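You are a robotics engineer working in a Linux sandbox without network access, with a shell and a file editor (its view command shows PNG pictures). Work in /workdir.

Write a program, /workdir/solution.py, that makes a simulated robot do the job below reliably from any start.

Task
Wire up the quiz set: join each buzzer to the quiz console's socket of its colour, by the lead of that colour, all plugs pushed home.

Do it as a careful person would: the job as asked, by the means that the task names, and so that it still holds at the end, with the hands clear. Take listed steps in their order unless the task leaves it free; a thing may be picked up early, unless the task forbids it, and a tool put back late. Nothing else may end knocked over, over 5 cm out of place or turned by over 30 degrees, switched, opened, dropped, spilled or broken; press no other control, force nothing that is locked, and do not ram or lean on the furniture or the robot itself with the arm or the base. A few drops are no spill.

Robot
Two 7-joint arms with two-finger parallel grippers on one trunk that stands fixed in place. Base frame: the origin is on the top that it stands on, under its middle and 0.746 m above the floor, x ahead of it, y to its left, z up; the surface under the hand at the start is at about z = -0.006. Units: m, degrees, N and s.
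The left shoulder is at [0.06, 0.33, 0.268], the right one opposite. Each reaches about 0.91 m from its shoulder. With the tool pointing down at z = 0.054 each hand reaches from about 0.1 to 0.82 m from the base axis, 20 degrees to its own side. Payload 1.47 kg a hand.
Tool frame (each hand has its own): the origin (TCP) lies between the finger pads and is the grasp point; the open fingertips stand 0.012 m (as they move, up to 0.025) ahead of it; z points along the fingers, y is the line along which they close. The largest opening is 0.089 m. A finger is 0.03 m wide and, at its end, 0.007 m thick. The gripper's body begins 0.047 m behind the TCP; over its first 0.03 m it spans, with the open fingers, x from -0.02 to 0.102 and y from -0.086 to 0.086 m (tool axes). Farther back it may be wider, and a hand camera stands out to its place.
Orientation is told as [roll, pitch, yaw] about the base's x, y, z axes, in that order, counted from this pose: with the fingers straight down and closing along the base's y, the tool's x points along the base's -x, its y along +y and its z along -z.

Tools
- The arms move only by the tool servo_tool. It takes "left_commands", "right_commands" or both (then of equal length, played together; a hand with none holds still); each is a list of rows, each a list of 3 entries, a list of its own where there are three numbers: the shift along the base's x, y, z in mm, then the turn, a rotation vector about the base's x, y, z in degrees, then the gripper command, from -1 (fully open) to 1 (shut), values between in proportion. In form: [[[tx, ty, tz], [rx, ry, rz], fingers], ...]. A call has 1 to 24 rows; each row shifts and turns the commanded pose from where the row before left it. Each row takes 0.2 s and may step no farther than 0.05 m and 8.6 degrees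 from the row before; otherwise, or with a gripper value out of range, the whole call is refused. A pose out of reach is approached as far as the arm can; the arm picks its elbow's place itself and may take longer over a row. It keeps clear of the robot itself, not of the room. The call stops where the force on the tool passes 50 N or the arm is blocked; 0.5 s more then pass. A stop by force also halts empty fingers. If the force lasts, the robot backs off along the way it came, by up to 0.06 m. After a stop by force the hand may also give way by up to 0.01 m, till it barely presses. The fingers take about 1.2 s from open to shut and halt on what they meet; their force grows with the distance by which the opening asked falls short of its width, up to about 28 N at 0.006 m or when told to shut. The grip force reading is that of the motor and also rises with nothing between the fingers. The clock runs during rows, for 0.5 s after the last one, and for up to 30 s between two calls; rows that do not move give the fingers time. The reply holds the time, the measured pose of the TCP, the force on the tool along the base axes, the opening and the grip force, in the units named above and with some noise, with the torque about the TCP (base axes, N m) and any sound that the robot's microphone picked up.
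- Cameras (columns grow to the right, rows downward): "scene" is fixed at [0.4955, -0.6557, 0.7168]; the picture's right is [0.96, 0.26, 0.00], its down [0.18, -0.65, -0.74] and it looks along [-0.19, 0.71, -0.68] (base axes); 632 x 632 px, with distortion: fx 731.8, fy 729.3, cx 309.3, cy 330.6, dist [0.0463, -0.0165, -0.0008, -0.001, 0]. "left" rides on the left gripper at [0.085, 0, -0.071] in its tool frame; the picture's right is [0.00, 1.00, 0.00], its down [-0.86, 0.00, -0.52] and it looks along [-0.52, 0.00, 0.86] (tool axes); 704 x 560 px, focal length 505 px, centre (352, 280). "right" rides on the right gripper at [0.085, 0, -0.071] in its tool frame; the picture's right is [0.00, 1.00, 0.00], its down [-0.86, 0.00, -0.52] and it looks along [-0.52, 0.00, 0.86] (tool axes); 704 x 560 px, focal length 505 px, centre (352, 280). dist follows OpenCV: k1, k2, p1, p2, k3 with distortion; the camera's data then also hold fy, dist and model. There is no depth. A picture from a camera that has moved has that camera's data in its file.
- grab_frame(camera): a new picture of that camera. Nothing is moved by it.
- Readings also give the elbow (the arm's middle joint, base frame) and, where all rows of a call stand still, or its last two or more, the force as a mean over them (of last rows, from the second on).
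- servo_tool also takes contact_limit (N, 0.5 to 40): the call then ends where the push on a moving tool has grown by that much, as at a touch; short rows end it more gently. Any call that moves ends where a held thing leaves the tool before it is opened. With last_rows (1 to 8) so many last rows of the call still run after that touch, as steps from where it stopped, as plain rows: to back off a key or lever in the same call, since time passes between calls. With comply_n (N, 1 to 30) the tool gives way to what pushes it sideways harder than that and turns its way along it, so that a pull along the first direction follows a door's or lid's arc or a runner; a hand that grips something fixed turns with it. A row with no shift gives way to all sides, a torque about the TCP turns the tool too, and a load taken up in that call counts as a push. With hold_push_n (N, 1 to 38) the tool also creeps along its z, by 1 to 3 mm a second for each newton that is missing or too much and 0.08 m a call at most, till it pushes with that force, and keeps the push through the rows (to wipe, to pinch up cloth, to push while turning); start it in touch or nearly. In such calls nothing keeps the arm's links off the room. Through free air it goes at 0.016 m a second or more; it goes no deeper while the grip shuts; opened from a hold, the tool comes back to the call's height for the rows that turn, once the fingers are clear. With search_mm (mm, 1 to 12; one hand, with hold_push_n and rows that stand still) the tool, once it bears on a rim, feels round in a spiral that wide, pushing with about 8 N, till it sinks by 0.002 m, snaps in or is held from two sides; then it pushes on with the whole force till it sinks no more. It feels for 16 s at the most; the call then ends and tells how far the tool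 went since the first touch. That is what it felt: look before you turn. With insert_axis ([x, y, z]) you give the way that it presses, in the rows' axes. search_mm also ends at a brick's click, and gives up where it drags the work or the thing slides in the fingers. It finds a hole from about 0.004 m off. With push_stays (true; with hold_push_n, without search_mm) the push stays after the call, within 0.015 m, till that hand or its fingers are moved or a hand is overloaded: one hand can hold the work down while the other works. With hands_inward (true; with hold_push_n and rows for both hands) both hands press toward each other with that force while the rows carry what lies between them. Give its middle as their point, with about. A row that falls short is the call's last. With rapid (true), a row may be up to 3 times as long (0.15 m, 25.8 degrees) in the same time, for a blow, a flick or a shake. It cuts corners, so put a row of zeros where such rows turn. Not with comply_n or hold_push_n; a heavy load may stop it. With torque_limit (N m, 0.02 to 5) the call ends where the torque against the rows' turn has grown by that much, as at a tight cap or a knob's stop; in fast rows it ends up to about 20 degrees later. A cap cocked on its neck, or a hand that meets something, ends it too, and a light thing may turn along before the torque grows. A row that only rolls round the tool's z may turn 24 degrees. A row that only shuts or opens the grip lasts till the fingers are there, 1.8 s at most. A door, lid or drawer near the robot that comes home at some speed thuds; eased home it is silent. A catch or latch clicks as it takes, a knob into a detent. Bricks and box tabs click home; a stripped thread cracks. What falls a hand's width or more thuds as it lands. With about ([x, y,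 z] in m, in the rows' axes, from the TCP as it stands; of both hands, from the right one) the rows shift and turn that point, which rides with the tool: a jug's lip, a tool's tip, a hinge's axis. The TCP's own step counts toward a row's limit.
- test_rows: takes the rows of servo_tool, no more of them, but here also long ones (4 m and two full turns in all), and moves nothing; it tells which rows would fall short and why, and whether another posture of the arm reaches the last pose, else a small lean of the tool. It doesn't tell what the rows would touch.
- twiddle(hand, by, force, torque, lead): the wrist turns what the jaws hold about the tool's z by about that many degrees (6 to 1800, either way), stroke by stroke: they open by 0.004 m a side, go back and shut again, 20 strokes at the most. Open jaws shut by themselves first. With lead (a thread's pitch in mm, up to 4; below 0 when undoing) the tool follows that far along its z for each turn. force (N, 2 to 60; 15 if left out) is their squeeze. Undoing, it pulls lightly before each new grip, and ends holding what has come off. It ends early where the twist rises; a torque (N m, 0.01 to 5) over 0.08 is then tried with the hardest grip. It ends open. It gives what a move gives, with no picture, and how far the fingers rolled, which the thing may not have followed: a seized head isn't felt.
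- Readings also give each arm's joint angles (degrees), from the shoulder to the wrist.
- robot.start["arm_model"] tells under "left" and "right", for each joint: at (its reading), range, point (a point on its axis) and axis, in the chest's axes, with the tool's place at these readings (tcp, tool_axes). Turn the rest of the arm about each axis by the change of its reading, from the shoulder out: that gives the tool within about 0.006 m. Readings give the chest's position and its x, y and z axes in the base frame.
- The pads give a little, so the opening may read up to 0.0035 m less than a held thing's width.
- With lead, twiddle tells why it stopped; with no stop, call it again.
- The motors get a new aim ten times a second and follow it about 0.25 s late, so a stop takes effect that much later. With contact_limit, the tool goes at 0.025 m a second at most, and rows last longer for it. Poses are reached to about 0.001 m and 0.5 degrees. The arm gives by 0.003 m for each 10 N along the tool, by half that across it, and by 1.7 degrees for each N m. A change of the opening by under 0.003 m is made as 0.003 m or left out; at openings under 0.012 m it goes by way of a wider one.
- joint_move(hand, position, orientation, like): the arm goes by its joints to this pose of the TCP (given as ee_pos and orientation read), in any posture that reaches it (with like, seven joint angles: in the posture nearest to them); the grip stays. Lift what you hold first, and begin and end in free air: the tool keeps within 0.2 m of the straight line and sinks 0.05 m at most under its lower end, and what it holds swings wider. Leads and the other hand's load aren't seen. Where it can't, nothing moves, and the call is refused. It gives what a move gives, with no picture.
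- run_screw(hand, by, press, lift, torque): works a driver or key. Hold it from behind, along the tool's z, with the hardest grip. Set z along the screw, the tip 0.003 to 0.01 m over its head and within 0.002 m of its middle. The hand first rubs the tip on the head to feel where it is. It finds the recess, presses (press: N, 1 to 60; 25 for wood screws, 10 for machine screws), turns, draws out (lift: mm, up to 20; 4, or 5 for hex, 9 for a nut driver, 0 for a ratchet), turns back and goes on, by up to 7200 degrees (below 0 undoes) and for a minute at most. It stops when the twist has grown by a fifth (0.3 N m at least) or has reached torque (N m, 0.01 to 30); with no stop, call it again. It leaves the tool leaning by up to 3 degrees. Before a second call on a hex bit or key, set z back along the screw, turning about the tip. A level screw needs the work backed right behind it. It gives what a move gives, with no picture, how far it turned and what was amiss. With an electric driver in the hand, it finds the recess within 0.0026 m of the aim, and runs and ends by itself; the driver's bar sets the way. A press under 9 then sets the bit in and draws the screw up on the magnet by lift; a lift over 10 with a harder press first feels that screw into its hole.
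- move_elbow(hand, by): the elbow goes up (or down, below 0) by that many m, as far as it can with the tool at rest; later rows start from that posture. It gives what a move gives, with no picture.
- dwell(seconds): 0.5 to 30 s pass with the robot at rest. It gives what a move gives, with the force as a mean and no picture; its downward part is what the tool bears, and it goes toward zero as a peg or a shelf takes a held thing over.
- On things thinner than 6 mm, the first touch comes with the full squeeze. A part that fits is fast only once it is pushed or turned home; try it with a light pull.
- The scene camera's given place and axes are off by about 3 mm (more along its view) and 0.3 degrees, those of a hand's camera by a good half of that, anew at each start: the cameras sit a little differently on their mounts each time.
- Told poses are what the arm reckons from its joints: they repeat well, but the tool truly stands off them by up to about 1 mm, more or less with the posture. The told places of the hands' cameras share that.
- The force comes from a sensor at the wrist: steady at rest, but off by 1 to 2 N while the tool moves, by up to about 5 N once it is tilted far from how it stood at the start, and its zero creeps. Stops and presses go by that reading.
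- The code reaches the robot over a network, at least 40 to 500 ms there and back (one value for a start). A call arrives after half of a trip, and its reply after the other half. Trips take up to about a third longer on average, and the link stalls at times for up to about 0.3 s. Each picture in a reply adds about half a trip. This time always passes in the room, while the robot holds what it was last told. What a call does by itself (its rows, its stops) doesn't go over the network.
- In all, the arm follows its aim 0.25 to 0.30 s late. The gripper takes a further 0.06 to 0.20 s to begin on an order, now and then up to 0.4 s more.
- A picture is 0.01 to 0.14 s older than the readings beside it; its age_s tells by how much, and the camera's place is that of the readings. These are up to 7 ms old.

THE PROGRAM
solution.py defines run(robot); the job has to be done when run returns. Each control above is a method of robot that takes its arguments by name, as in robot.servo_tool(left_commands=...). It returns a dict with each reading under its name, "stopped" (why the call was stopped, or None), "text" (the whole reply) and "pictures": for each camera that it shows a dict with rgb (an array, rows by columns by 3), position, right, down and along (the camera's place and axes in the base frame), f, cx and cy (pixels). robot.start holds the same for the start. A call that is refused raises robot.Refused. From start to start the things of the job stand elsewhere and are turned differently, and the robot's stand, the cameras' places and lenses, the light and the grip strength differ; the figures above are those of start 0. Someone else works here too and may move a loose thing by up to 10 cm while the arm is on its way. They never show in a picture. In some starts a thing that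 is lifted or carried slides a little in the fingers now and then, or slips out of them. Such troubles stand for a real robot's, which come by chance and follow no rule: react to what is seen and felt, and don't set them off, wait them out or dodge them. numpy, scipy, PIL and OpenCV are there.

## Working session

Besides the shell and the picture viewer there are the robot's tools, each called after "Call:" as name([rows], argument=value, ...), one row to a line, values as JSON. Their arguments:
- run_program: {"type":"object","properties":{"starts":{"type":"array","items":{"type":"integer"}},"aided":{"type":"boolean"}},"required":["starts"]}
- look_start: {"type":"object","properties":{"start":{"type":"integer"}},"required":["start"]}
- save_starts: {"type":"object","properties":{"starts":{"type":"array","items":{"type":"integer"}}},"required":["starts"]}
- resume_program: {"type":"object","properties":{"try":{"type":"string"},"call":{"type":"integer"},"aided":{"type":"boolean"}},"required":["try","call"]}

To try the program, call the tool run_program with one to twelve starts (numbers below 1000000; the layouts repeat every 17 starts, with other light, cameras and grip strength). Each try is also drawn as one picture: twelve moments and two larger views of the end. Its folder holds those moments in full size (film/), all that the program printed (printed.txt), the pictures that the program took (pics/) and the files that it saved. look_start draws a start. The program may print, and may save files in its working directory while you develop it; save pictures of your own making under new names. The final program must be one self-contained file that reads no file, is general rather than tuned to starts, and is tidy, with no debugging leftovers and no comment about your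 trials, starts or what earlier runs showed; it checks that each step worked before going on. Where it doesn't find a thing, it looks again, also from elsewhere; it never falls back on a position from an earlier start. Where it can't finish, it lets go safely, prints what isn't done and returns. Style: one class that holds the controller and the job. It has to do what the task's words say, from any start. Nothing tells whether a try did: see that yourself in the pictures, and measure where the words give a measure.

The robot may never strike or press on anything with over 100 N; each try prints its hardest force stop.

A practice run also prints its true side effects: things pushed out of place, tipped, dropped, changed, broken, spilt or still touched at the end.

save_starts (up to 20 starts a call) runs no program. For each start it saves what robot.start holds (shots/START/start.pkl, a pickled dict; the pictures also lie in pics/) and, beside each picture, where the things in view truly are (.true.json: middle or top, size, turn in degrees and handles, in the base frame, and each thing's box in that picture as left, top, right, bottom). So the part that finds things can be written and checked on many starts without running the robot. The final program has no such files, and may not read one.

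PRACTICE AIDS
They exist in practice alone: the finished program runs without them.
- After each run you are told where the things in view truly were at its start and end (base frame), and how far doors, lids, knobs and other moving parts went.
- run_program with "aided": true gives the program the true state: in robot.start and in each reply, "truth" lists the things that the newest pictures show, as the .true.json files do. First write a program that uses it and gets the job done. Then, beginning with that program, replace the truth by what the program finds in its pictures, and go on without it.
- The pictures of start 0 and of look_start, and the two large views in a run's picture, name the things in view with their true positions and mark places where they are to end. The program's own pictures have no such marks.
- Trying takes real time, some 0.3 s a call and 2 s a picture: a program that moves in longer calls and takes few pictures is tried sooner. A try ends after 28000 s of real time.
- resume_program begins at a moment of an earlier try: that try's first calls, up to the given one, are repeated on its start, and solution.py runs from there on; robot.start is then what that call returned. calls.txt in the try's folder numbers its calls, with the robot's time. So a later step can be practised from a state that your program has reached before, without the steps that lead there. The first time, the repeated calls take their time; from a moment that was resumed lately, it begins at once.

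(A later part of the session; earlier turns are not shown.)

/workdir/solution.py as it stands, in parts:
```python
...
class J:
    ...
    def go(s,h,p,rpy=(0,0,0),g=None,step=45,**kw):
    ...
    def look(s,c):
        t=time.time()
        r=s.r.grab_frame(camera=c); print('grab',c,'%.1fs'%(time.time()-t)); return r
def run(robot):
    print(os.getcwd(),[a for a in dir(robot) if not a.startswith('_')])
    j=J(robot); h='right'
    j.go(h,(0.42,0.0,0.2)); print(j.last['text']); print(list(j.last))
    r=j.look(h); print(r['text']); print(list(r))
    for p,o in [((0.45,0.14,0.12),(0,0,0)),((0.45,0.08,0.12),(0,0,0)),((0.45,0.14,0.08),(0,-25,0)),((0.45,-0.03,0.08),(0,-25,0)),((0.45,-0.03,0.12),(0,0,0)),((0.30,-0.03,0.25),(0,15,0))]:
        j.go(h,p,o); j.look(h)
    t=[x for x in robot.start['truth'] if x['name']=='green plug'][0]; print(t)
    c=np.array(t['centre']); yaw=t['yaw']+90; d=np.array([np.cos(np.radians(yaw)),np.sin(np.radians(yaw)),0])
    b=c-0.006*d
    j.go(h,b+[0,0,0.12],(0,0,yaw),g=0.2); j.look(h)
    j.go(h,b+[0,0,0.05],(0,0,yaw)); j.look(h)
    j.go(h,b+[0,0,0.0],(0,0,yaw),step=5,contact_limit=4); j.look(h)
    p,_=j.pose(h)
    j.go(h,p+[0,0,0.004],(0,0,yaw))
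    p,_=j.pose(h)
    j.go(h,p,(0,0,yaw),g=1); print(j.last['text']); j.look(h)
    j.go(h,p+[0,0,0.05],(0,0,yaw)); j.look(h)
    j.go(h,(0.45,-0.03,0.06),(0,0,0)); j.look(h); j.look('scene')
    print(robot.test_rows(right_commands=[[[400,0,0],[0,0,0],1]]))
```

```bash
cd /workdir; ls runs/002_start0 runs/002_start0/pics | tr '\n' ' '; echo; cut -c1-330 runs/002_start0/printed.txt; head -5 runs/002_start0/calls.txt | cut -c1-300
```

```text
runs/002_start0: calls.txt film film.png pics printed.txt solution.py  runs/002_start0/pics: 000_left.json 000_left.png 000_right.json 000_right.png 000_scene.json 000_scene.png 002_right.json 002_right.png 004_right.json 004_right.png 006_right.json 006_right.png 009_right.json 009_right.png 011_right.json 011_right.png 014_right.json 014_right.png 016_right.json 016_right.png 018_right.json 018_right.png 021_right.json 021_right.png 023_right.json 023_right.png 027_right.json 027_right.png 029_right.json 029_right.png 031_right.json 031_right.png 032_scene.json 032_scene.png 
/workdir/runs/002_start0 ['Refused', 'start']
go right [0.42 0.   0.2 ] (0, 0, 0) -> [0.4204, 0.0003, 0.2] [0.0, 0.0, 0.0] F [-0.1, -0.2, 0.3] w 0.0887 0.1 None t 1.3 [] 0.8s
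time_s: 1.3
left_ee_pos: [0.4401, 0.4412, 0.3411]
left_orientation: [0.0, 0.0, 0.0]
left_contact_force: [-0.1, 0.1, 0.0]
left_ft_torque: [-0.01, -0.02, 0.0]
left_grip_width: 0.0887
left_grip_force: 0.1
left_joint angles: [-63.3, -21.5, 38.4, 114.5, 13.2, 82.8, 151.5]
left_elbow: [0.0581, 0.2539, 0.5559]
right_ee_pos: [0.4204, 0.0003, 0.2]
right_orientation: [0.0, 0.0, 0.0]
right_contact_force: [-0.1, -0.2, 0.3]
right_ft_torque: [0.04, -0.02, 0.0]
right_grip_width: 0.0887
right_grip_force: 0.1
right_joint angles: [38.4, 5.2, 4.2, 115.5, -0.4, 59.3, -137.2]
right_elbow: [0.1189, -0.2781, 0.5549]
right joints allow a turn about the tool's z of: [310.0, -40.0]
chest position: [-0.0, -0.0, 0.268]
chest axes: [[1.0, 0.0, 0.0], [0.0, 1.0, 0.0], [0.0, 0.0, 1.0]]
['stopped', 'text', 'time_s', 'left_ee_pos', 'left_orientation', 'left_contact_force', 'left_ft_torque', 'left_grip_width', 'left_grip_force', 'left_joint angles', 'left_elbow', 'right_ee_pos', 'right_orientation', 'right_contact_force', 'right_ft_torque', 'right_grip_width', 'right_grip_force', 'right_joint angles', 'right_elbo
grab right 0.8s
taken
['stopped', 'text', 'taken', 'truth', 'pictures']
go right [0.45 0.14 0.12] (0, 0, 0) -> [0.4502, 0.1396, 0.1202] [-0.1, 0.1, -0.1] F [0.1, -0.2, 0.0] w 0.0887 0.0 None t 3.3 [] 1.0s
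grab right 0.8s
go right [0.45 0.08 0.12] (0, 0, 0) -> [0.4486, 0.08, 0.1198] [0.2, 0.0, 0.0] F [-0.4, 0.5, -0.3] w 0.0887 0.1 None t 4.9 [] 0.8s
grab right 0.7s
go right [0.45 0.14 0.08] (0, -25, 0) -> [0.4511, 0.14, 0.0808] [-0.4, -25.1, -0.1] F [0.4, -0.3, 0.0] w 0.0887 0.0 None t 6.9 [] 1.2s
grab right 0.8s
go right [ 0.45 -0.03  0.08] (0, -25, 0) -> [0.4498, -0.0305, 0.0796] [0.3, -25.1, 0.0] F [0.1, -0.3, 0.0] w 0.0887 0.0 None t 9.1 [] 1.1s
grab right 0.7s
go right [ 0.45 -0.03  0.12] (0, 0, 0) -> [0.4494, -0.0295, 0.1198] [0.0, 0.3, 0.2] F [-0.1, -0.3, -0.1] w 0.0887 0.1 None t 11.1 [] 0.9s
grab right 0.9s
go right [ 0.3  -0.03  0.25] (0, 15, 0) -> [0.3001, -0.0302, 0.2497] [0.1, 14.7, 0.0] F [0.1, 0.0, -0.3] w 0.0887 0.0 None t 13.3 [] 1.2s
grab right 0.7s
{'name': 'green plug', 'centre': [0.405, -0.118, 0.001], 'size': [0.014, 0.014, 0.066], 'yaw': -111.0, 'tilt': 90, 'foot_top_z': [-0.006, 0.008]}
go right [ 0.3994 -0.1158  0.121 ] (0, 0, -21.0) -> [0.3999, -0.1168, 0.1207] [-0.2, 0.2, -21.0] F [-0.1, -0.1, 0.3] w 0.0359 0.1 None t 15.5 [] 1.1s
grab right 0.7s
go right [ 0.3994 -0.1158  0.051 ] (0, 0, -21.0) -> [0.3998, -0.1145, 0.0514] [-0.2, 0.1, -20.9] F [0.2, -0.1, 0.1] w 0.0359 0.0 None t 17.1 [] 0.8s
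grab right 1.0s
go right [ 0.3994 -0.1158  0.001 ] (0, 0, -21.0) -> [0.3992, -0.1156, 0.0186] [0.1, -0.2, -21.0] F [0.0, -0.1, 0.7] w 0.0359 0.0 stopped in row 9 (right hand): the force on the tool changed by as much as was asked; the commanded pose now lies on the row's line, as far along as the tool got t 20.1 [] 1.7s
grab right 1.0s
go right [ 0.3992 -0.1156  0.0226] (0, 0, -21.0) -> [0.3993, -0.1158, 0.0225] [0.1, -0.3, -21.0] F [0.0, -0.2, -0.1] w 0.0359 0.1 None t 21.5 [] 0.7s
go right [ 0.3993 -0.1158  0.0225] (0, 0, -21.0) -> [0.3994, -0.1157, 0.0225] [-0.2, 0.1, -21.0] F [0.0, -0.1, -0.2] w 0.0141 24.2 None t 23.0 [] 1.3s
time_s: 23.0
left_ee_pos: [0.4402, 0.4411, 0.3411]
left_orientation: [0.0, 0.0, 0.0]
left_contact_force: [-0.2, 0.0, 0.0]
left_ft_torque: [0.0, -0.03, 0.0]
left_grip_width: 0.0887
left_grip_force: 0.1
left_joint angles: [-63.2, -21.5, 38.4, 114.5, 13.2, 82.9, 151.5]
left_elbow: [0.0581, 0.2539, 0.5559]
right_ee_pos: [0.3994, -0.1157, 0.0225]
right_orientation: [-0.2, 0.1, -21.0]
right_contact_force: [0.0, -0.1, -0.2]
right_ft_torque: [0.02, 0.0, -0.01]
right_grip_width: 0.0141
right_grip_force: 24.2
right_joint angles: [36.8, 11.3, -4.3, 143.2, 1.9, 25.9, -128.1]
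right_elbow: [0.1489, -0.268, 0.5452]
right joints allow a turn about the tool's z of: [350.0, -50.0]
chest position: [-0.0, -0.0, 0.268]
chest axes: [[1.0, 0.0, 0.0], [0.0, 1.0, 0.0], [0.0, 0.0, 1.0]]
grab right 1.3s
go right [ 0.3993 -0.1158  0.0725] (0, 0, -21.0) -> [0.3997, -0.1161, 0.0725] [0.1, 0.5, -21.0] F [-0.2, 0.2, -0.4] w 0.0141 28.4 None t 24.6 [] 2.4s
grab right 1.0s
go right [ 0.45 -0.03  0.06] (0, 0, 0) -> [0.45, -0.0295, 0.0594] [0.0, -0.5, -0.4] F [0.1, 0.0, -0.7] w 0.0141 28.6 None t 26.6 [] 3.4s
grab right 1.0s
grab scene 1.2s
{'stopped': None, 'text': 'right hand would fall short: row 1 (row 1: the arm is stretched; short by 0.13 m and 0.0 degrees; no clear posture reaches the last pose from here)', 'right hand would fall short': 'row 1 (row 1: the arm is stretched; short by 0.13 m and 0.0 degrees; no clear posture reaches the last pose from here)', 
1 1.3 s servo_tool
2 1.6 s grab_frame
3 3.3 s servo_tool
4 3.6 s grab_frame
5 4.9 s servo_tool
```

```bash
cd /workdir; cat > mont.py <<'EOF'
import sys, cv2, numpy as np, os
# usage: mont.py out cols scale files...
out,cols,sc=sys.argv[1],int(sys.argv[2]),float(sys.argv[3])
ims=[]
for f in sys.argv[4:]:
    im=cv2.imread(f); im=cv2.resize(im,(int(704*sc),int(560*sc)),interpolation=cv2.INTER_AREA if sc<1 else cv2.INTER_CUBIC)
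    cv2.putText(im,os.path.basename(f)[:-4],(4,14),0,0.5,(255,255,255),1); ims.append(im)
while len(ims)%cols: ims.append(np.zeros_like(ims[0]))
cv2.imwrite(out,np.vstack([np.hstack(ims[i:i+cols]) for i in range(0,len(ims),cols)]))
EOF
P=runs/002_start0/pics; python3 mont.py view/a.png 2 1 $P/004_right.png $P/009_right.png $P/011_right.png $P/016_right.png; python3 mont.py view/b.png 2 1 $P/018_right.png $P/021_right.png $P/027_right.png $P/031_right.png
```

```text
(no output)
```

View /workdir/view/a.png

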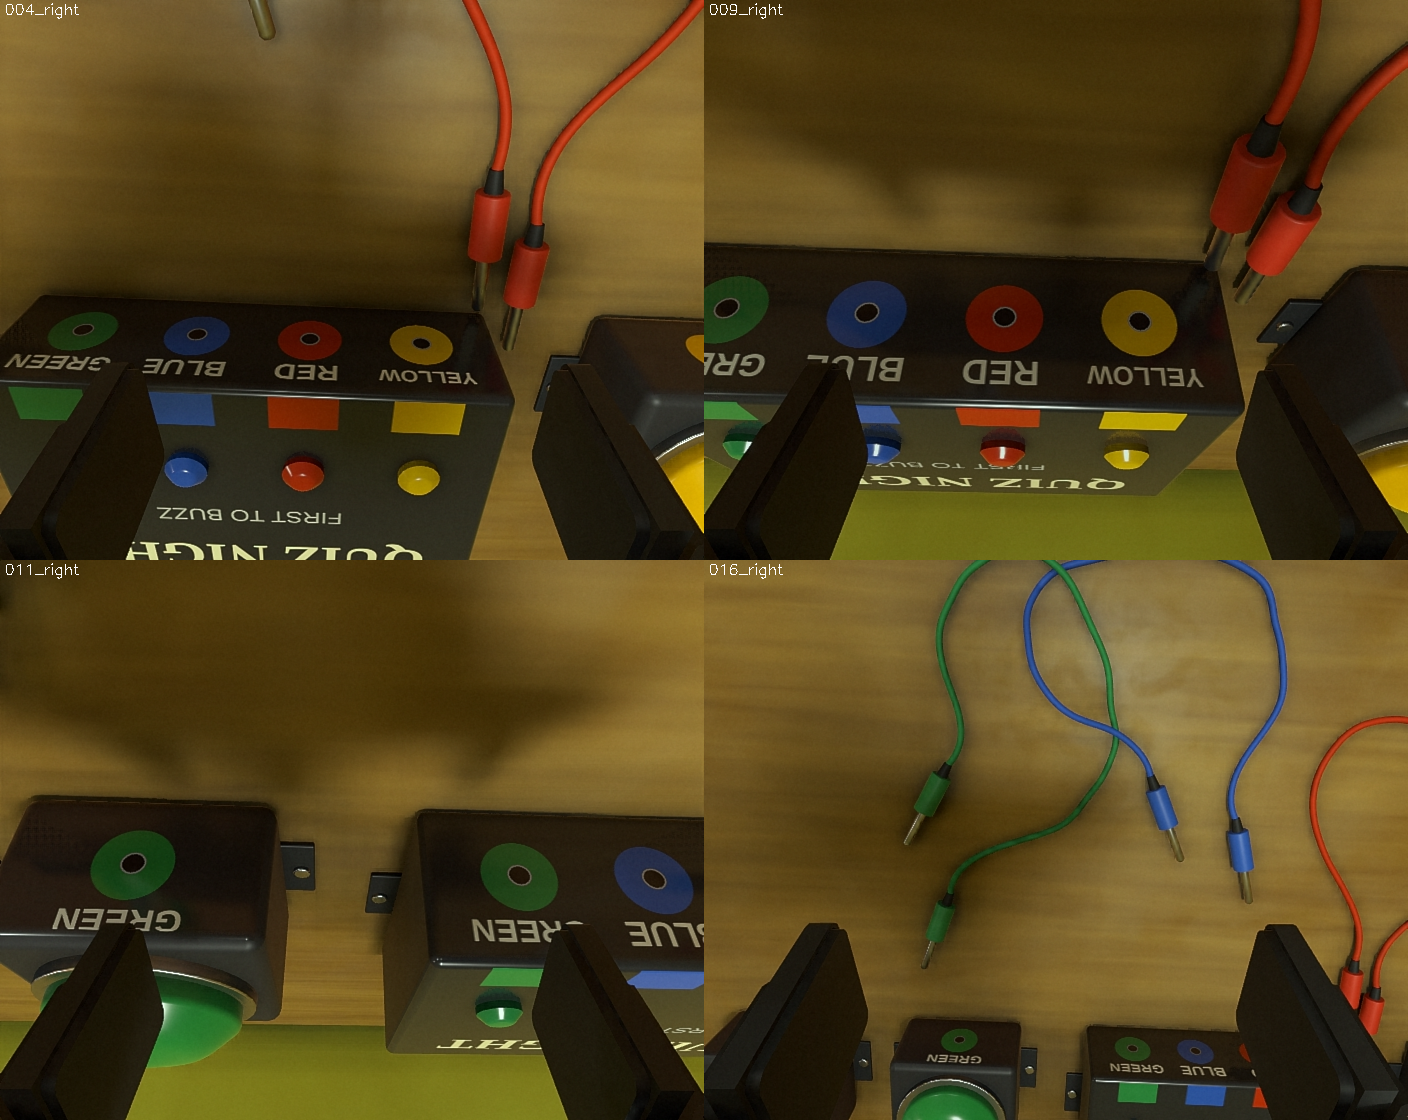

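View /workdir/view/b.png

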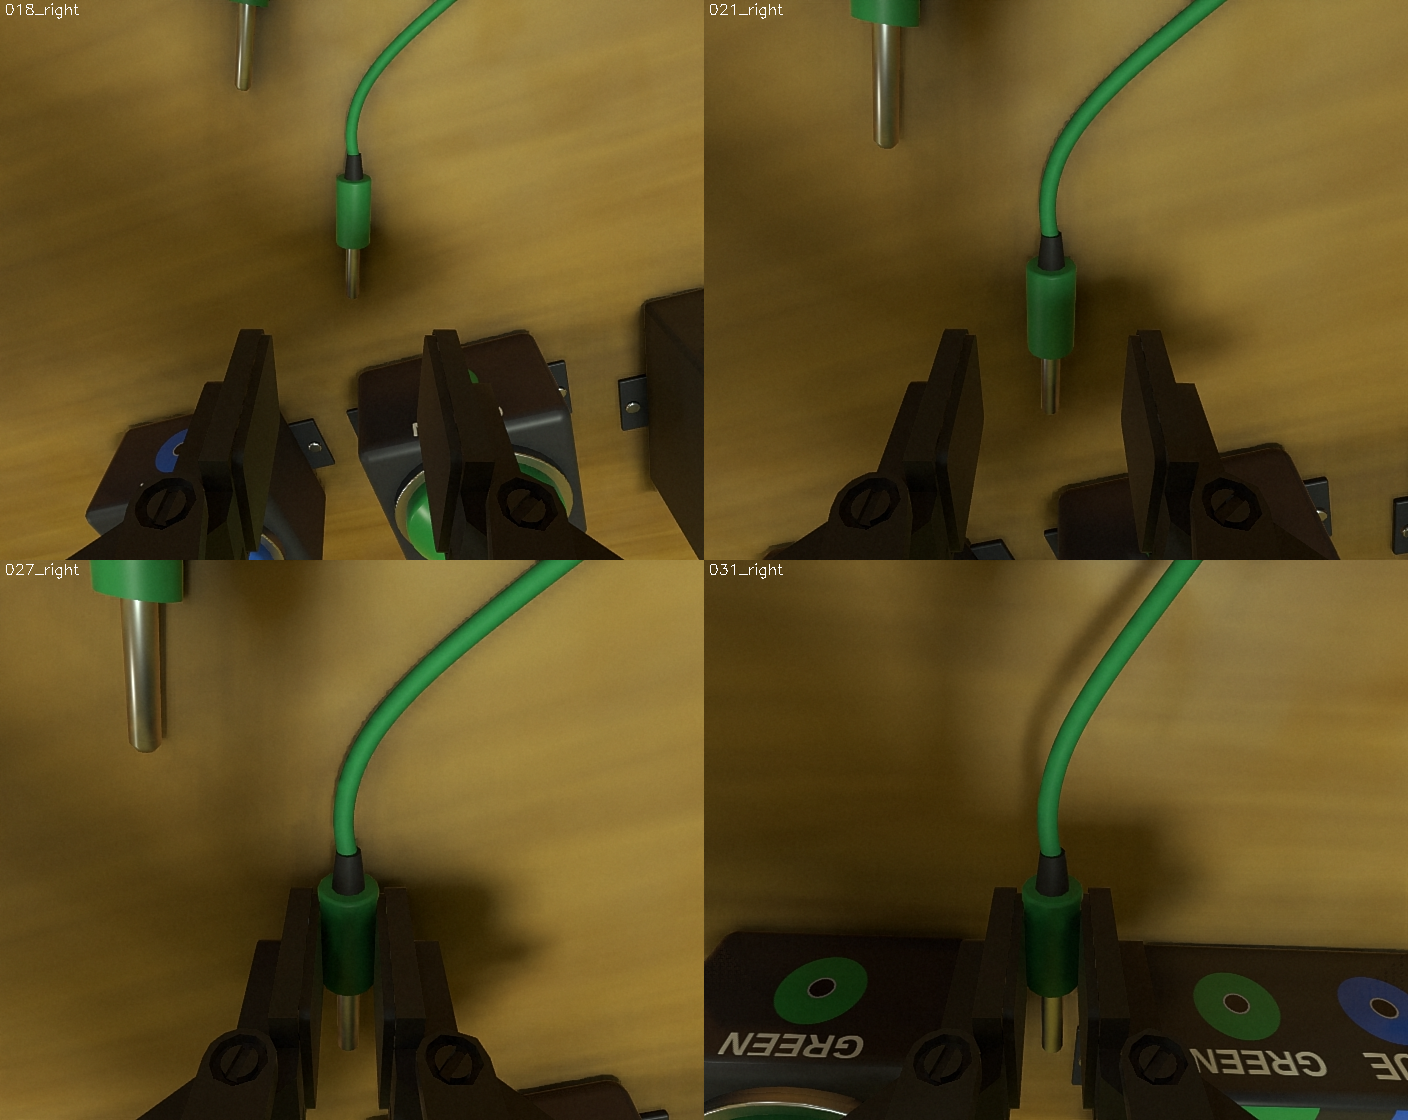

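```bash
cd /workdir; cat > dev.py <<'EOF'
import json, cv2, numpy as np, pickle
def load(path):
    d=json.load(open(path[:-4]+'.json')); d={k:(np.array(v,float) if isinstance(v,list) else v) for k,v in d.items()}
    d['rgb']=cv2.imread(path)[:,:,::-1].copy(); return d
def ray(c,uv):
    u,v=uv
    if 'dist' in c:
        K=np.array([[c['f'],0,c['cx']],[0,c['fy'],c['cy']],[0,0,1]])
        x,y=cv2.undistortPoints(np.array([[[u,v]]],float),K,np.array(c['dist'],float))[0,0]
    else: x,y=(u-c['cx'])/c['f'],(v-c['cy'])/c['f']
    d=x*c['right']+y*c['down']+c['along']; return d/np.linalg.norm(d)
def tri(obs):
    A=np.zeros((3,3));b=np.zeros(3)
    for c,uv in obs:
        d=ray(c,uv);M=np.eye(3)-np.outer(d,d);A+=M;b+=M@c['position']
    p=np.linalg.solve(A,b)
    return p,[np.linalg.norm(np.cross(p-c['position'],ray(c,uv)))*1000 for c,uv in obs]
def onz(c,uv,z):
    d=ray(c,uv); return c['position']+d*(z-c['position'][2])/d[2]
def proj(c,p):
    q=np.asarray(p)-c['position']; z=q@c['along']
    return np.stack([c['cx']+c['f']*(q@c['right'])/z,c['cy']+c['f']*(q@c['down'])/z],-1)
EOF
python3 - <<'EOF'
from dev import *
np.set_printoptions(precision=4,suppress=True)
P='runs/002_start0/pics/'
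C={n:load(P+f'{n:03d}_right.png') for n in (0,2,4,6,9,11,14,16,18,21,27,31)}
def hole(c,uv):
    # centre of ring via colour flood
    im=c['rgb'].astype(float); u,v=map(int,uv)
    r=60; x0=max(u-r,0); sub=im[v-r:v+r,x0:u+r]
    m=((sub.max(2)-sub.min(2))>22).astype(np.uint8)
    cs,_=cv2.findContours(m,cv2.RETR_LIST,cv2.CHAIN_APPROX_NONE)
    out=[]
    for k in cs:
        if len(k)>15:
            e=cv2.fitEllipse(k)
            if np.hypot(e[0][0]+x0-u,e[0][1]+v-r-uv[1])<5: out.append((round(e[0][0]+x0,1),round(e[0][1]+v-r,1),round(e[1][0],1),round(e[1][1],1)))
    return out
obs={'cg':[(4,(83,329)),(9,(26,307)),(11,(519,315)),(31,(532,443))],'cb':[(4,(197,334)),(9,(162,312)),(11,(654,318))],'cr':[(4,(309,339)),(9,(300,317))],'cy':[(4,(421,343)),(9,(435,321))],'bg':[(11,(133,302)),(31,(117,427)),(16,(255,480))]}
for k,o in obs.items():
    p,e=tri([(C[n],uv) for n,uv in o]); print(k,p,np.round(e,2))
    for n,uv in o:
        z=(p-C[n]['position'])@C[n]['along']; print('   ',n,hole(C[n],uv),'mm/px',round(z/C[n]['f']*1000,3))
for n,pts in ((18,[(352,298),(353,248),(354,177),(354,154)]),(21,[(346,414),(347,358),(347,262),(347,235)])):
    print(n,[onz(C[n],p,0.001) for p in pts])
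print(tri([(C[4],(250,397)),(C[9],(250,402))]), tri([(C[4],(339,400)),(C[9],(335,410))]))
print(tri([(C[4],(268,428)),(C[6],proj(C[6],[0.52,0.13,0.055]))])[0])
EOF
```

```text
cg [0.4923 0.0262 0.0215] [0.64 0.63 0.68 0.27]
    4 [(82.9, 329.3, 12.2, 23.3)] mm/px 0.418
    9 [(22.3, 307.6, 19.8, 28.6), (28.4, 307.9, 59.6, 76.6)] mm/px 0.342
    11 [(519.2, 315.1, 18.3, 23.6)] mm/px 0.342
    31 [] mm/px 0.315
cb [0.4941 0.0732 0.0222] [0.29 0.07 0.33]
    4 [(196.7, 333.5, 14.8, 23.1), (196.1, 336.0, 35.0, 64.7)] mm/px 0.419
    9 [(162.5, 312.0, 21.5, 27.5), (162.3, 314.1, 62.1, 80.7)] mm/px 0.344
    11 [(653.5, 318.4, 13.2, 22.0), (653.5, 318.4, 20.7, 29.3), (653.4, 320.4, 55.5, 84.1)] mm/px 0.344
cr [0.4961 0.1204 0.0227] [0.12 0.12]
    4 [(309.4, 338.5, 11.1, 18.1), (309.4, 340.1, 40.7, 65.6)] mm/px 0.42
    9 [(300.1, 316.7, 19.4, 23.5), (299.9, 318.0, 68.6, 78.8)] mm/px 0.346
cy [0.498  0.1674 0.0229] [0.01 0.01]
    4 [(421.1, 343.0, 10.1, 18.1), (420.9, 344.6, 39.4, 64.5)] mm/px 0.422
    9 [(435.2, 321.0, 18.6, 22.4), (434.9, 322.1, 66.4, 78.5)] mm/px 0.348
bg [ 0.4855 -0.1035  0.0207] [0.46 0.41 0.22]
    11 [(132.7, 302.8, 21.3, 28.0)] mm/px 0.33
    31 [(117.5, 427.3, 20.3, 32.1), (116.0, 430.3, 59.4, 96.8)] mm/px 0.31
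    16 [(255.0, 479.1, 7.5, 11.5), (255.1, 480.0, 23.1, 37.6)] mm/px 0.746
18 [array([ 0.4371, -0.1322,  0.001 ]), array([ 0.4135, -0.1228,  0.001 ]), array([ 0.3842, -0.1112,  0.001 ]), array([ 0.3756, -0.108 ,  0.001 ])]
21 [array([ 0.4374, -0.1324,  0.001 ]), array([ 0.4149, -0.1234,  0.001 ]), array([ 0.3831, -0.1111,  0.001 ]), array([ 0.3754, -0.1081,  0.001 ])]
(array([0.5015, 0.1027, 0.0513]), [np.float64(2.8674650290184522), np.float64(2.867465029018399)]) (array([0.5   , 0.1334, 0.0542]), [np.float64(0.09234803137614932), np.float64(0.09234803137611572)])
[0.4735 0.1149 0.0939]
```

```bash
cd /workdir; python3 - <<'EOF'
import cv2, numpy as np
P='runs/002_start0/pics/'
a=cv2.imread(P+'021_right.png')[215:435,300:400]; b=cv2.imread(P+'031_right.png')[280:500,300:400]; c=cv2.imread(P+'009_right.png')[250:470,250:350]; d=cv2.imread(P+'027_right.png')[0:220,90:190]
im=np.hstack([a,b,c,d]); im=cv2.resize(im,None,fx=3.5,fy=3.5,interpolation=cv2.INTER_CUBIC)
im=(255*(im/255.)**0.7).astype(np.uint8)
cv2.imwrite('view/a.png',im)
im=np.hstack([cv2.imread(f'shots/{i}/pics/000_scene.png') for i in (1,6)]); cv2.imwrite('view/b.png',im)
EOF
```

```text
(no output)
```

View /workdir/view/a.png

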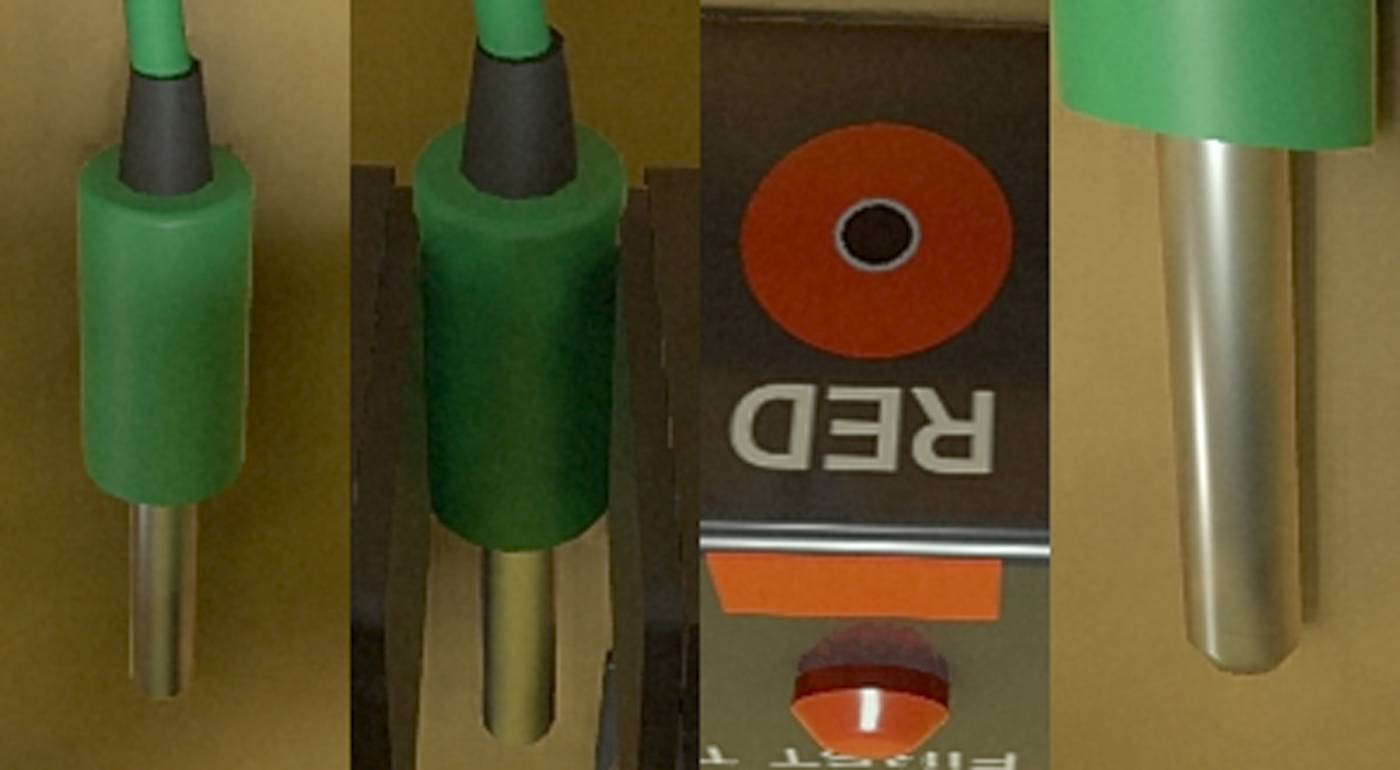

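```bash
cd /workdir; python3 - <<'EOF'
s=open('solution.py').read()
s=s[:s.index('def run(robot)')]
s+='''    def rows(s,h,rows,**kw):
        s.last=L=s.r.servo_tool(**{h+'_commands':[[list(map(float,a)),list(map(float,b)),s.g[h]] for a,b in rows]},**kw)
        print('rows',len(rows),np.round(rows[0][0],2),kw,'->',L[h+'_ee_pos'],L[h+'_orientation'],'F',L[h+'_contact_force'],L[h+'_ft_torque'],'w',L[h+'_grip_width'],L[h+'_grip_force'],L['stopped'],'t',L['time_s'])
        ex={k:v for k,v in L.items() if not (k.startswith('left') or k.startswith('right') or k.startswith('chest') or k in('text','truth','pictures','time_s','stopped'))}
        if ex: print('   ',ex)
    def truth(s,name):
        r=s.look('right')
        for x in r['truth']:
            if x['name']==name: print('   T',{k:v for k,v in x.items() if k not in('name','box','size')})
'''
open('base_exp.py','w').write(s)
s+='''
Z=([0,0,0],[0,0,0])
def run(robot):
    j=J(robot); h='right'
    t=[x for x in robot.start['truth'] if x['name']=='green plug'][0]
    c=np.array(t['centre']); yaw=t['yaw']+90; d=np.array([np.cos(np.radians(yaw)),np.sin(np.radians(yaw)),0])
    b=c-0.011*d
    j.go(h,b+[0,0,0.05],(0,0,yaw),g=0.3)
    j.rows(h,[Z]); j.rows(h,[Z]*3)
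    j.rows(h,[([0.5,0,0],[0,0,0])]); j.rows(h,[([0.5,0,0],[0,0,0])]); j.rows(h,[([0,0.5,0],[0,0,0])]); j.rows(h,[([0,-0.5,0],[0,0,0])]); j.rows(h,[([-1,0,0],[0,0,0])])
    j.go(h,b+[0,0,0.0],(0,0,yaw),step=3,contact_limit=3)
    j.rows(h,[([0,0,1.],[0,0,0])])
    j.g[h]=1; j.rows(h,[Z]); j.truth('green plug')
    j.rows(h,[([0,0,20],[0,0,0])]*2); j.truth('green plug')
    yaw=-2.3;d=np.array([np.cos(np.radians(yaw)),np.sin(np.radians(yaw)),0])
    S=np.array([0.4923,0.0262,0.0215])
    j.go(h,S-d*0.054+[0,0.001,0.0186],(0,0,yaw)); j.rows(h,[Z]*2); j.truth('green plug')
    j.rows(h,[(d*2,[0,0,0])]*10,contact_limit=4); j.truth('green plug')
    j.rows(h,[Z]*5,hold_push_n=20,search_mm=4,insert_axis=d.tolist()); print(j.last['text']); j.truth('green plug')
'''
open('solution.py','w').write(s)
EOF
```

```text
(no output)
```

Call:
run_program(starts=[0], aided=true)

```text
start 0: the program ran to its end; ended at 28 s after 21 calls; force stops 0; side effects: quiz green lead a is still touched; picture: runs/003_start0/film.png
truly, at the start (base frame, m): yellow lead middle [0.247, 0.342, -0.004]; yellow plug middle [0.393, 0.335, 0.001], turned -73.0 degrees; yellow plug middle [0.351, 0.408, 0.001], turned -93.0 degrees; red lead middle [0.338, 0.21, -0.004]; red plug middle [0.461, 0.197, 0.001], turned -89.0 degrees; red plug middle [0.484, 0.216, 0.001], turned -92.0 degrees; blue lead middle [0.215, 0.04, -0.001]; blue plug middle [0.35, 0.103, 0.001], turned -76.0 degrees; blue plug middle [0.319, 0.047, 0.001], turned -68.0 degrees; green lead middle [0.25, -0.051, -0.003]; green plug middle [0.405, -0.118, 0.001], turned -111.0 degrees; green plug middle [0.31, -0.119, 0.001], turned -120.0 degrees
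truly, at the end (base frame, m): yellow lead middle [0.247, 0.342, -0.004]; yellow plug middle [0.393, 0.335, 0.001], turned -73.0 degrees; yellow plug middle [0.351, 0.408, 0.001], turned -93.0 degrees; red lead middle [0.338, 0.21, -0.004]; red plug middle [0.461, 0.197, 0.001], turned -89.0 degrees; red plug middle [0.484, 0.216, 0.001], turned -92.0 degrees; blue lead middle [0.22, 0.049, -0.001]; blue plug middle [0.35, 0.103, 0.001], turned -75.0 degrees; blue plug middle [0.322, 0.077, 0.001], turned -61.0 degrees; green lead middle [0.284, -0.004, 0.002]; green plug middle [0.485, 0.028, 0.022], turned -93.0 degrees; green plug middle [0.319, -0.129, 0.001], turned -136.0 degrees
.   -0.08  0.  ] {'contact_limit': 4} -> [0.4477, 0.0293, 0.0402] [0.1, 0.0, -2.0] F [-0.4, 0.1, 0.0] [0.02, -0.03, 0.02] w 0.0141 27.9 stopped in row 7 (right hand): the force on the tool changed by as much as was asked; the commanded pose now lies on the row's line, as far along as the tool got t 22.8
    {'stopped in row 7 (right hand)': "the force on the tool changed by as much as was asked; the commanded pose now lies on the row's line, as far along as the tool got"}
grab right 0.7s
   T {'centre': [0.459, 0.029, 0.021], 'yaw': -92.0, 'tilt': 90, 'foot_top_z': [0.013, 0.028]}
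   T {'centre': [0.311, -0.12, 0.001], 'yaw': -122.0, 'tilt': 90, 'foot_top_z': [-0.006, 0.008]}
rows 5 [0 0 0] {'hold_push_n': 20, 'search_mm': 4, 'insert_axis': [0.999194395114446, -0.04013179253255973, 0.0]} -> [0.4748, 0.0293, 0.0416] [-1.2, 1.9, -2.4] F [-1.4, 0.6, 0.1] [0.0, 0.0, 0.0] w 0.0141 28.4 stopped in row 5 (right hand): it sank and bears again, or is held from two sides; the commanded pose is now the measured one t 28.0
    {'the right tool went since the first touch': [0.027, 0.0, 0.0015], 'heard': 'snap', 'stopped in row 5 (right hand)': 'it sank and bears again, or is held from two sides; the commanded pose is now the measured one'}
time_s: 28.0
left_ee_pos: [0.4402, 0.4412, 0.3411]
left_orientation: [0.0, 0.0, 0.0]
left_contact_force: [-0.2, 0.1, 0.0]
left_mean force: [-0.13, 0.02, 0.0]
left_ft_torque: [-0.01, -0.03, 0.0]
left_grip_width: 0.0887
left_grip_force: 0.1
left_joint angles: [-63.3, -21.5, 38.4, 114.5, 13.2, 82.9, 151.5]
left_elbow: [0.0581, 0.2539, 0.5559]
right_ee_pos: [0.4748, 0.0293, 0.0416]
right_orientation: [-1.2, 1.9, -2.4]
right_contact_force: [-1.4, 0.6, 0.1]
right_mean force: [-9.59, -0.02, 1.51]
right_ft_torque: [0.0, 0.0, 0.0]
right_grip_width: 0.0141
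right_grip_force: 28.4
right_joint angles: [34.0, 31.0, 7.4, 107.1, -4.9, 44.5, -133.6]
right_elbow: [0.2181, -0.215, 0.4921]
right joints allow a turn about the tool's z of: [350.0, -70.0]
the right tool went since the first touch: [0.027, 0.0, 0.0015]
chest position: [-0.0, -0.0, 0.268]
chest axes: [[1.0, 0.0, 0.0], [0.0, 1.0, 0.0], [0.0, 0.0, 1.0]]
heard: snap
stopped in row 5 (right hand): it sank and bears again, or is held from two sides; the commanded pose is now the measured one
grab right 1.1s
   T {'centre': [0.485, 0.028, 0.022], 'yaw': -93.0, 'tilt': 89, 'foot_top_z': [0.014, 0.03]}
   T {'centre': [0.319, -0.129, 0.001], 'yaw': -136.0, 'tilt': 90, 'foot_top_z': [-0.006, 0.008]}
```

```bash
cd /workdir; d=$(ls -d runs/* | tail -1); echo $d; grep -v '^grab\|^left' $d/printed.txt | cut -c1-420 | head -36
```

```text
runs/003_start0
go right [ 0.3947 -0.1141  0.051 ] (0, 0, -21.0) -> [0.3945, -0.1145, 0.0509] [0.0, 0.1, -21.2] F [0.0, -0.2, -0.7] w 0.0312 0.1 None t 1.9 [] 1.2s
rows 1 [0 0 0] {} -> [0.3942, -0.114, 0.0513] [0.2, 0.0, -21.1] F [-0.1, -0.2, 0.1] [0.02, -0.02, 0.01] w 0.0312 0.0 None t 2.9
rows 3 [0 0 0] {} -> [0.3942, -0.114, 0.0512] [0.1, 0.0, -21.1] F [-0.2, -0.1, -0.1] [0.02, -0.03, 0.0] w 0.0312 0.1 None t 4.3
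rows 1 [0.5 0.  0. ] {} -> [0.3952, -0.1137, 0.0512] [0.1, 0.0, -21.1] F [-0.2, -0.1, -0.1] [0.01, -0.02, 0.0] w 0.0312 0.0 None t 5.4
rows 1 [0.5 0.  0. ] {} -> [0.3952, -0.1136, 0.0512] [0.1, 0.0, -21.1] F [-0.2, -0.4, -0.1] [0.06, -0.02, 0.0] w 0.0312 0.2 None t 6.4
rows 1 [0.  0.5 0. ] {} -> [0.3952, -0.1136, 0.0512] [0.1, 0.0, -21.1] F [0.0, -0.1, -0.2] [0.01, 0.0, 0.0] w 0.0312 0.0 None t 7.4
rows 1 [ 0.  -0.5  0. ] {} -> [0.3952, -0.1136, 0.0512] [0.1, 0.0, -21.1] F [-0.2, -0.2, -0.3] [0.02, -0.02, 0.0] w 0.0312 0.0 None t 8.4
rows 1 [-1  0  0] {} -> [0.3943, -0.1136, 0.0511] [0.2, 0.0, -21.1] F [-0.1, -0.3, 0.0] [0.04, -0.02, 0.0] w 0.0312 0.1 None t 9.4
go right [ 0.3947 -0.1141  0.001 ] (0, 0, -21.0) -> [0.3946, -0.114, 0.0189] [0.1, 0.0, -21.2] F [0.1, 0.1, 0.4] w 0.0312 0.1 stopped in row 13 (right hand): the force on the tool changed by as much as was asked; the commanded pose now lies on the row's line, as far along as the tool got t 12.8 [] 2.0s
rows 1 [0. 0. 1.] {} -> [0.3946, -0.1141, 0.0196] [0.1, 0.0, -21.1] F [0.0, -0.2, 0.0] [0.03, 0.0, 0.0] w 0.0312 0.0 None t 13.8
rows 1 [0 0 0] {} -> [0.3947, -0.1139, 0.0197] [-0.3, -0.3, -21.1] F [0.0, 0.1, 0.2] [-0.01, 0.0, 0.0] w 0.0141 27.7 None t 15.4
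   T {'centre': [0.405, -0.118, 0.001], 'yaw': -111.0, 'tilt': 90, 'foot_top_z': [-0.007, 0.008]}
   T {'centre': [0.31, -0.119, 0.001], 'yaw': -120.0, 'tilt': 90, 'foot_top_z': [-0.006, 0.008]}
rows 2 [ 0  0 20] {} -> [0.394, -0.1144, 0.0599] [-0.3, -0.3, -21.2] F [-0.1, 0.1, -0.3] [-0.02, -0.01, 0.0] w 0.0141 27.8 None t 17.0
   T {'centre': [0.404, -0.118, 0.041], 'yaw': -111.0, 'tilt': 90, 'foot_top_z': [0.034, 0.048]}
   T {'centre': [0.31, -0.119, 0.001], 'yaw': -120.0, 'tilt': 90, 'foot_top_z': [-0.006, 0.008]}
go right [0.4383 0.0294 0.0401] (0, 0, -2.3) -> [0.4391, 0.0305, 0.0396] [0.0, 0.1, -2.0] F [-0.4, 0.2, -0.1] w 0.0141 28.2 None t 19.0 [] 3.7s
rows 2 [0 0 0] {} -> [0.439, 0.0298, 0.0396] [0.1, 0.0, -2.1] F [-0.1, -0.1, -0.2] [0.01, -0.01, 0.01] w 0.0141 28.1 None t 20.2
   T {'centre': [0.45, 0.029, 0.02], 'yaw': -92.0, 'tilt': 90, 'foot_top_z': [0.013, 0.028]}
   T {'centre': [0.31, -0.119, 0.001], 'yaw': -120.0, 'tilt': 90, 'foot_top_z': [-0.006, 0.008]}
rows 10 [ 2.   -0.08  0.  ] {'contact_limit': 4} -> [0.4477, 0.0293, 0.0402] [0.1, 0.0, -2.0] F [-0.4, 0.1, 0.0] [0.02, -0.03, 0.02] w 0.0141 27.9 stopped in row 7 (right hand): the force on the tool changed by as much as was asked; the commanded pose now lies on the row's line, as far along as the tool got t 22.8
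    {'stopped in row 7 (right hand)': "the force on the tool changed by as much as was asked; the commanded pose now lies on the row's line, as far along as the tool got"}
   T {'centre': [0.459, 0.029, 0.021], 'yaw': -92.0, 'tilt': 90, 'foot_top_z': [0.013, 0.028]}
   T {'centre': [0.311, -0.12, 0.001], 'yaw': -122.0, 'tilt': 90, 'foot_top_z': [-0.006, 0.008]}
rows 5 [0 0 0] {'hold_push_n': 20, 'search_mm': 4, 'insert_axis': [0.999194395114446, -0.04013179253255973, 0.0]} -> [0.4748, 0.0293, 0.0416] [-1.2, 1.9, -2.4] F [-1.4, 0.6, 0.1] [0.0, 0.0, 0.0] w 0.0141 28.4 stopped in row 5 (right hand): it sank and bears again, or is held from two sides; the commanded pose is now the measured one t 28.0
    {'the right tool went since the first touch': [0.027, 0.0, 0.0015], 'heard': 'snap', 'stopped in row 5 (right hand)': 'it sank and bears again, or is held from two sides; the commanded pose is now the measured one'}
time_s: 28.0
right_ee_pos: [0.4748, 0.0293, 0.0416]
right_orientation: [-1.2, 1.9, -2.4]
right_contact_force: [-1.4, 0.6, 0.1]
right_mean force: [-9.59, -0.02, 1.51]
right_ft_torque: [0.0, 0.0, 0.0]
right_grip_width: 0.0141
right_grip_force: 28.4
right_joint angles: [34.0, 31.0, 7.4, 107.1, -4.9, 44.5, -133.6]
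right_elbow: [0.2181, -0.215, 0.4921]
```

```bash
cd /workdir; python3 - <<'EOF'
from dev import *
np.set_printoptions(precision=3,suppress=True)
for s in (1,6):
    c=load(f'shots/{s}/pics/000_scene.png')
    pts={1:dict(red=(64,396),yel=(153,387),cy=(233,379),cr=(262,376),cb=(291,374),cg=(318,371),green=(395,369),blue=(469,356)),6:dict(red=(61,433),yel=(145,393),cy=(212,360),cr=(236,349),cb=(258,339),cg=(279,329),green=(327,306),blue=(381,284))}[s]
    print(s,c['position'])
    for k,p in pts.items():
        q=onz(c,p,0.023); print(k,q,'R %.3f L %.3f'%(np.hypot(q[0]-.06,q[1]+.33),np.hypot(q[0]-.06,q[1]-.33)))
    for k,p in ({1:dict(wall1=(5,335),wall2=(400,298),pole=(560,400),edge1=(150,630),edge2=(630,575)),6:dict(wall1=(5,325),wall2=(310,232),pole=(490,292),edge1=(455,625),edge2=(625,455))}[s]).items(): print(k,onz(c,p,-0.006))
# pole
o=[]
for s,base,t1,t2,top in ((0,(95,345),(12,265),(133,280),(10,135)),(14,(105,385),(15,305),(145,315),(10,165)),(16,(153,312),(85,243),(185,255),(50,50)),(5,(405,460),(465,478),(385,412),(620,305))):
    c=load(f'shots/{s}/pics/000_scene.png'); o.append((c,base,t1,t2,top))
for i,n in ((1,'base'),(2,'t1'),(3,'t2')): print(n,tri([(x[0],x[i]) for x in o]))
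for x in o:
    d=ray(x[0],x[4]); print(x[0]['position']+d*(0-x[0]['position'][1])/d[1])
for s in range(17):
    d=pickle.load(open(f'shots/{s}/start.pkl','rb')); print(s,d['left_joint angles'],d['right_joint angles'],d['arm_model']['left']['point'][0],d['chest position'])
P='runs/002_start0/pics/'
C={n:load(P+f'{n:03d}_right.png') for n in (0,2,4,6,9,11,14,16,18,21,27,31)}
c=C[0]
print('console top',[onz(c,p,0.054) for p in ((421,290),(412,418),(652,428))])
print('buzz top',[onz(c,p,0.048) for p in ((240,283),(357,286),(354,374),(243,370))])
EOF
python3 mont.py view/a.png 3 0.7 runs/003_start0/pics/$(ls runs/003_start0/pics | grep right.png | tail -1) runs/002_start0/pics/002_right.png runs/002_start0/pics/032_scene.png
```

```text
1 [0.557 1.161 0.673]
red [ 0.789 -0.064  0.023] R 0.776 L 0.829
yel [ 0.653 -0.077  0.023] R 0.645 L 0.719
cy [ 0.526 -0.089  0.023] R 0.525 L 0.627
cr [ 0.479 -0.093  0.023] R 0.481 L 0.596
cb [ 0.431 -0.095  0.023] R 0.440 L 0.564
cg [ 0.386 -0.1    0.023] R 0.399 L 0.539
green [ 0.258 -0.091  0.023] R 0.310 L 0.466
blue [ 0.122 -0.124  0.023] R 0.215 L 0.458
wall1 [ 0.939 -0.376 -0.006]
wall2 [ 0.165 -0.466 -0.006]
pole [ 0.005 -0.006 -0.006]
edge1 [ 0.638  0.428 -0.006]
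edge2 [ 0.087  0.407 -0.006]
6 [1.03  0.465 0.639]
red [ 0.838 -0.237  0.023] R 0.783 L 0.962
yel [ 0.701 -0.226  0.023] R 0.650 L 0.849
cy [ 0.571 -0.219  0.023] R 0.523 L 0.750
cr [ 0.521 -0.214  0.023] R 0.475 L 0.713
cb [ 0.472 -0.209  0.023] R 0.430 L 0.679
cg [ 0.423 -0.205  0.023] R 0.383 L 0.646
green [ 0.298 -0.196  0.023] R 0.274 L 0.577
blue [ 0.153 -0.173  0.023] R 0.182 L 0.512
wall1 [ 0.762 -0.635 -0.006]
wall2 [ 0.025 -0.509 -0.006]
pole [-0.026 -0.01  -0.006]
edge1 [ 0.663  0.337 -0.006]
edge2 [ 0.264  0.377 -0.006]
base (array([-0.003, -0.002, -0.014]), [np.float64(0.5813604059260142), np.float64(5.344161978714576), np.float64(4.781256700786591), np.float64(1.4501094986642438)])
t1 (array([-0.101, -0.001,  0.111]), [np.float64(3.5059975652002064), np.float64(7.310966418191441), np.float64(6.616913584632529), np.float64(1.0760728713598953)])
t2 (array([0.065, 0.012, 0.107]), [np.float64(6.713108307647586), np.float64(2.5563445053256255), np.float64(4.390578412301256), np.float64(7.581923952874261)])
[-0.038  0.     0.309]
[-0.057  0.     0.316]
[-0.078  0.     0.407]
[-0.12   0.     0.584]
0 [-63.3, -21.5, 38.4, 114.5, 13.2, 82.9, 151.5] [37.2, -10.8, 2.0, 119.3, 0.4, 71.4, -141.0] [0.06, 0.33, 0.0] [-0.0, -0.0, 0.268]
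1 [68.7, -27.8, -40.4, 125.3, -18.0, 77.4, -144.2] [36.5, -15.7, 0.0, 113.5, -0.1, 82.1, -143.7] [0.06, 0.33, 0.0] [-0.0, -0.0001, 0.2681]
2 [36.5, -12.1, 1.8, 108.4, 0.4, 83.7, -141.9] [64.5, -29.8, -38.9, 130.6, -18.9, 74.2, -145.3] [0.06, 0.33, 0.0] [-0.0, 0.0001, 0.268]
3 [49.0, -14.7, -22.6, 123.6, -6.0, 70.2, -151.1] [61.4, -32.0, -24.6, 127.5, -12.9, 82.2, -138.2] [0.06, 0.33, 0.0] [-0.0001, 0.0, 0.268]
4 [26.4, 11.7, 16.9, 83.5, -3.4, 85.3, -136.7] [-66.8, -19.2, 42.0, 125.3, 13.5, 69.8, 148.8] [0.06, 0.33, 0.0] [-0.0002, -0.0, 0.2679]
5 [66.5, -44.3, -38.6, 129.4, -25.9, 88.2, -142.3] [28.7, 6.7, 9.9, 86.7, -1.2, 86.7, -141.5] [0.06, 0.33, 0.0] [-0.0002, 0.0001, 0.2679]
6 [18.4, 1.4, 8.1, 107.4, -0.2, 71.2, -153.4] [26.7, -26.1, 2.4, 122.2, 1.1, 83.9, -151.3] [0.06, 0.33, 0.0] [0.0001, -0.0001, 0.268]
7 [34.2, -30.4, -17.3, 132.2, -8.8, 77.5, -158.7] [36.8, -8.2, 3.9, 115.5, 0.7, 72.7, -139.4] [0.06, 0.33, 0.0] [0.0002, -0.0002, 0.2681]
8 [44.2, -22.6, -9.5, 119.2, -3.7, 83.0, -144.1] [65.8, -20.7, -36.8, 119.8, -12.6, 77.3, -146.1] [0.06, 0.33, 0.0] [-0.0001, 0.0001, 0.2681]
9 [26.3, 4.6, 11.0, 97.7, -0.9, 77.7, -142.5] [60.2, -47.9, -33.4, 127.2, -24.2, 95.0, -145.8] [0.06, 0.33, 0.0] [-0.0001, -0.0001, 0.2682]
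10 [63.6, -30.2, -25.1, 121.7, -12.4, 86.1, -137.6] [66.4, -16.9, -37.6, 122.3, -10.8, 71.5, -146.5] [0.06, 0.33, 0.0] [-0.0001, -0.0001, 0.2678]
11 [47.5, -27.3, -26.1, 131.3, -12.1, 74.0, -152.7] [45.1, -13.9, -6.6, 112.8, -1.5, 81.1, -140.9] [0.06, 0.33, 0.0] [0.0001, 0.0001, 0.268]
12 [53.7, -9.6, -24.2, 116.3, -4.1, 72.5, -149.0] [61.3, -28.5, -23.4, 121.2, -10.9, 85.4, -138.6] [0.06, 0.33, 0.0] [0.0001, -0.0, 0.2681]
13 [52.0, -22.1, -15.7, 123.7, -6.0, 77.8, -141.2] [56.3, -22.9, -18.8, 120.4, -7.3, 81.5, -140.0] [0.06, 0.33, 0.0] [-0.0, 0.0001, 0.2681]
14 [47.9, -32.9, -27.1, 130.7, -14.5, 79.6, -152.7] [35.7, -9.7, 4.0, 116.8, 0.7, 72.9, -140.5] [0.06, 0.33, 0.0] [0.0001, 0.0, 0.2681]
15 [48.3, -16.6, -10.4, 117.5, -2.9, 78.8, -141.0] [64.0, -32.4, -37.8, 128.3, -19.6, 79.0, -145.2] [0.06, 0.33, 0.0] [-0.0, 0.0001, 0.268]
16 [62.2, -27.8, -24.1, 121.9, -11.0, 83.9, -138.2] [54.1, -10.0, -24.7, 116.1, -4.3, 73.1, -149.0] [0.06, 0.33, 0.0] [0.0001, 0.0001, 0.2681]
console top [array([ 0.492, -0.015,  0.054]), array([ 0.618, -0.013,  0.054]), array([0.63 , 0.191, 0.054])]
buzz top [array([ 0.49 , -0.143,  0.048]), array([ 0.493, -0.06 ,  0.048]), array([ 0.575, -0.062,  0.048]), array([ 0.571, -0.15 ,  0.048])]
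```

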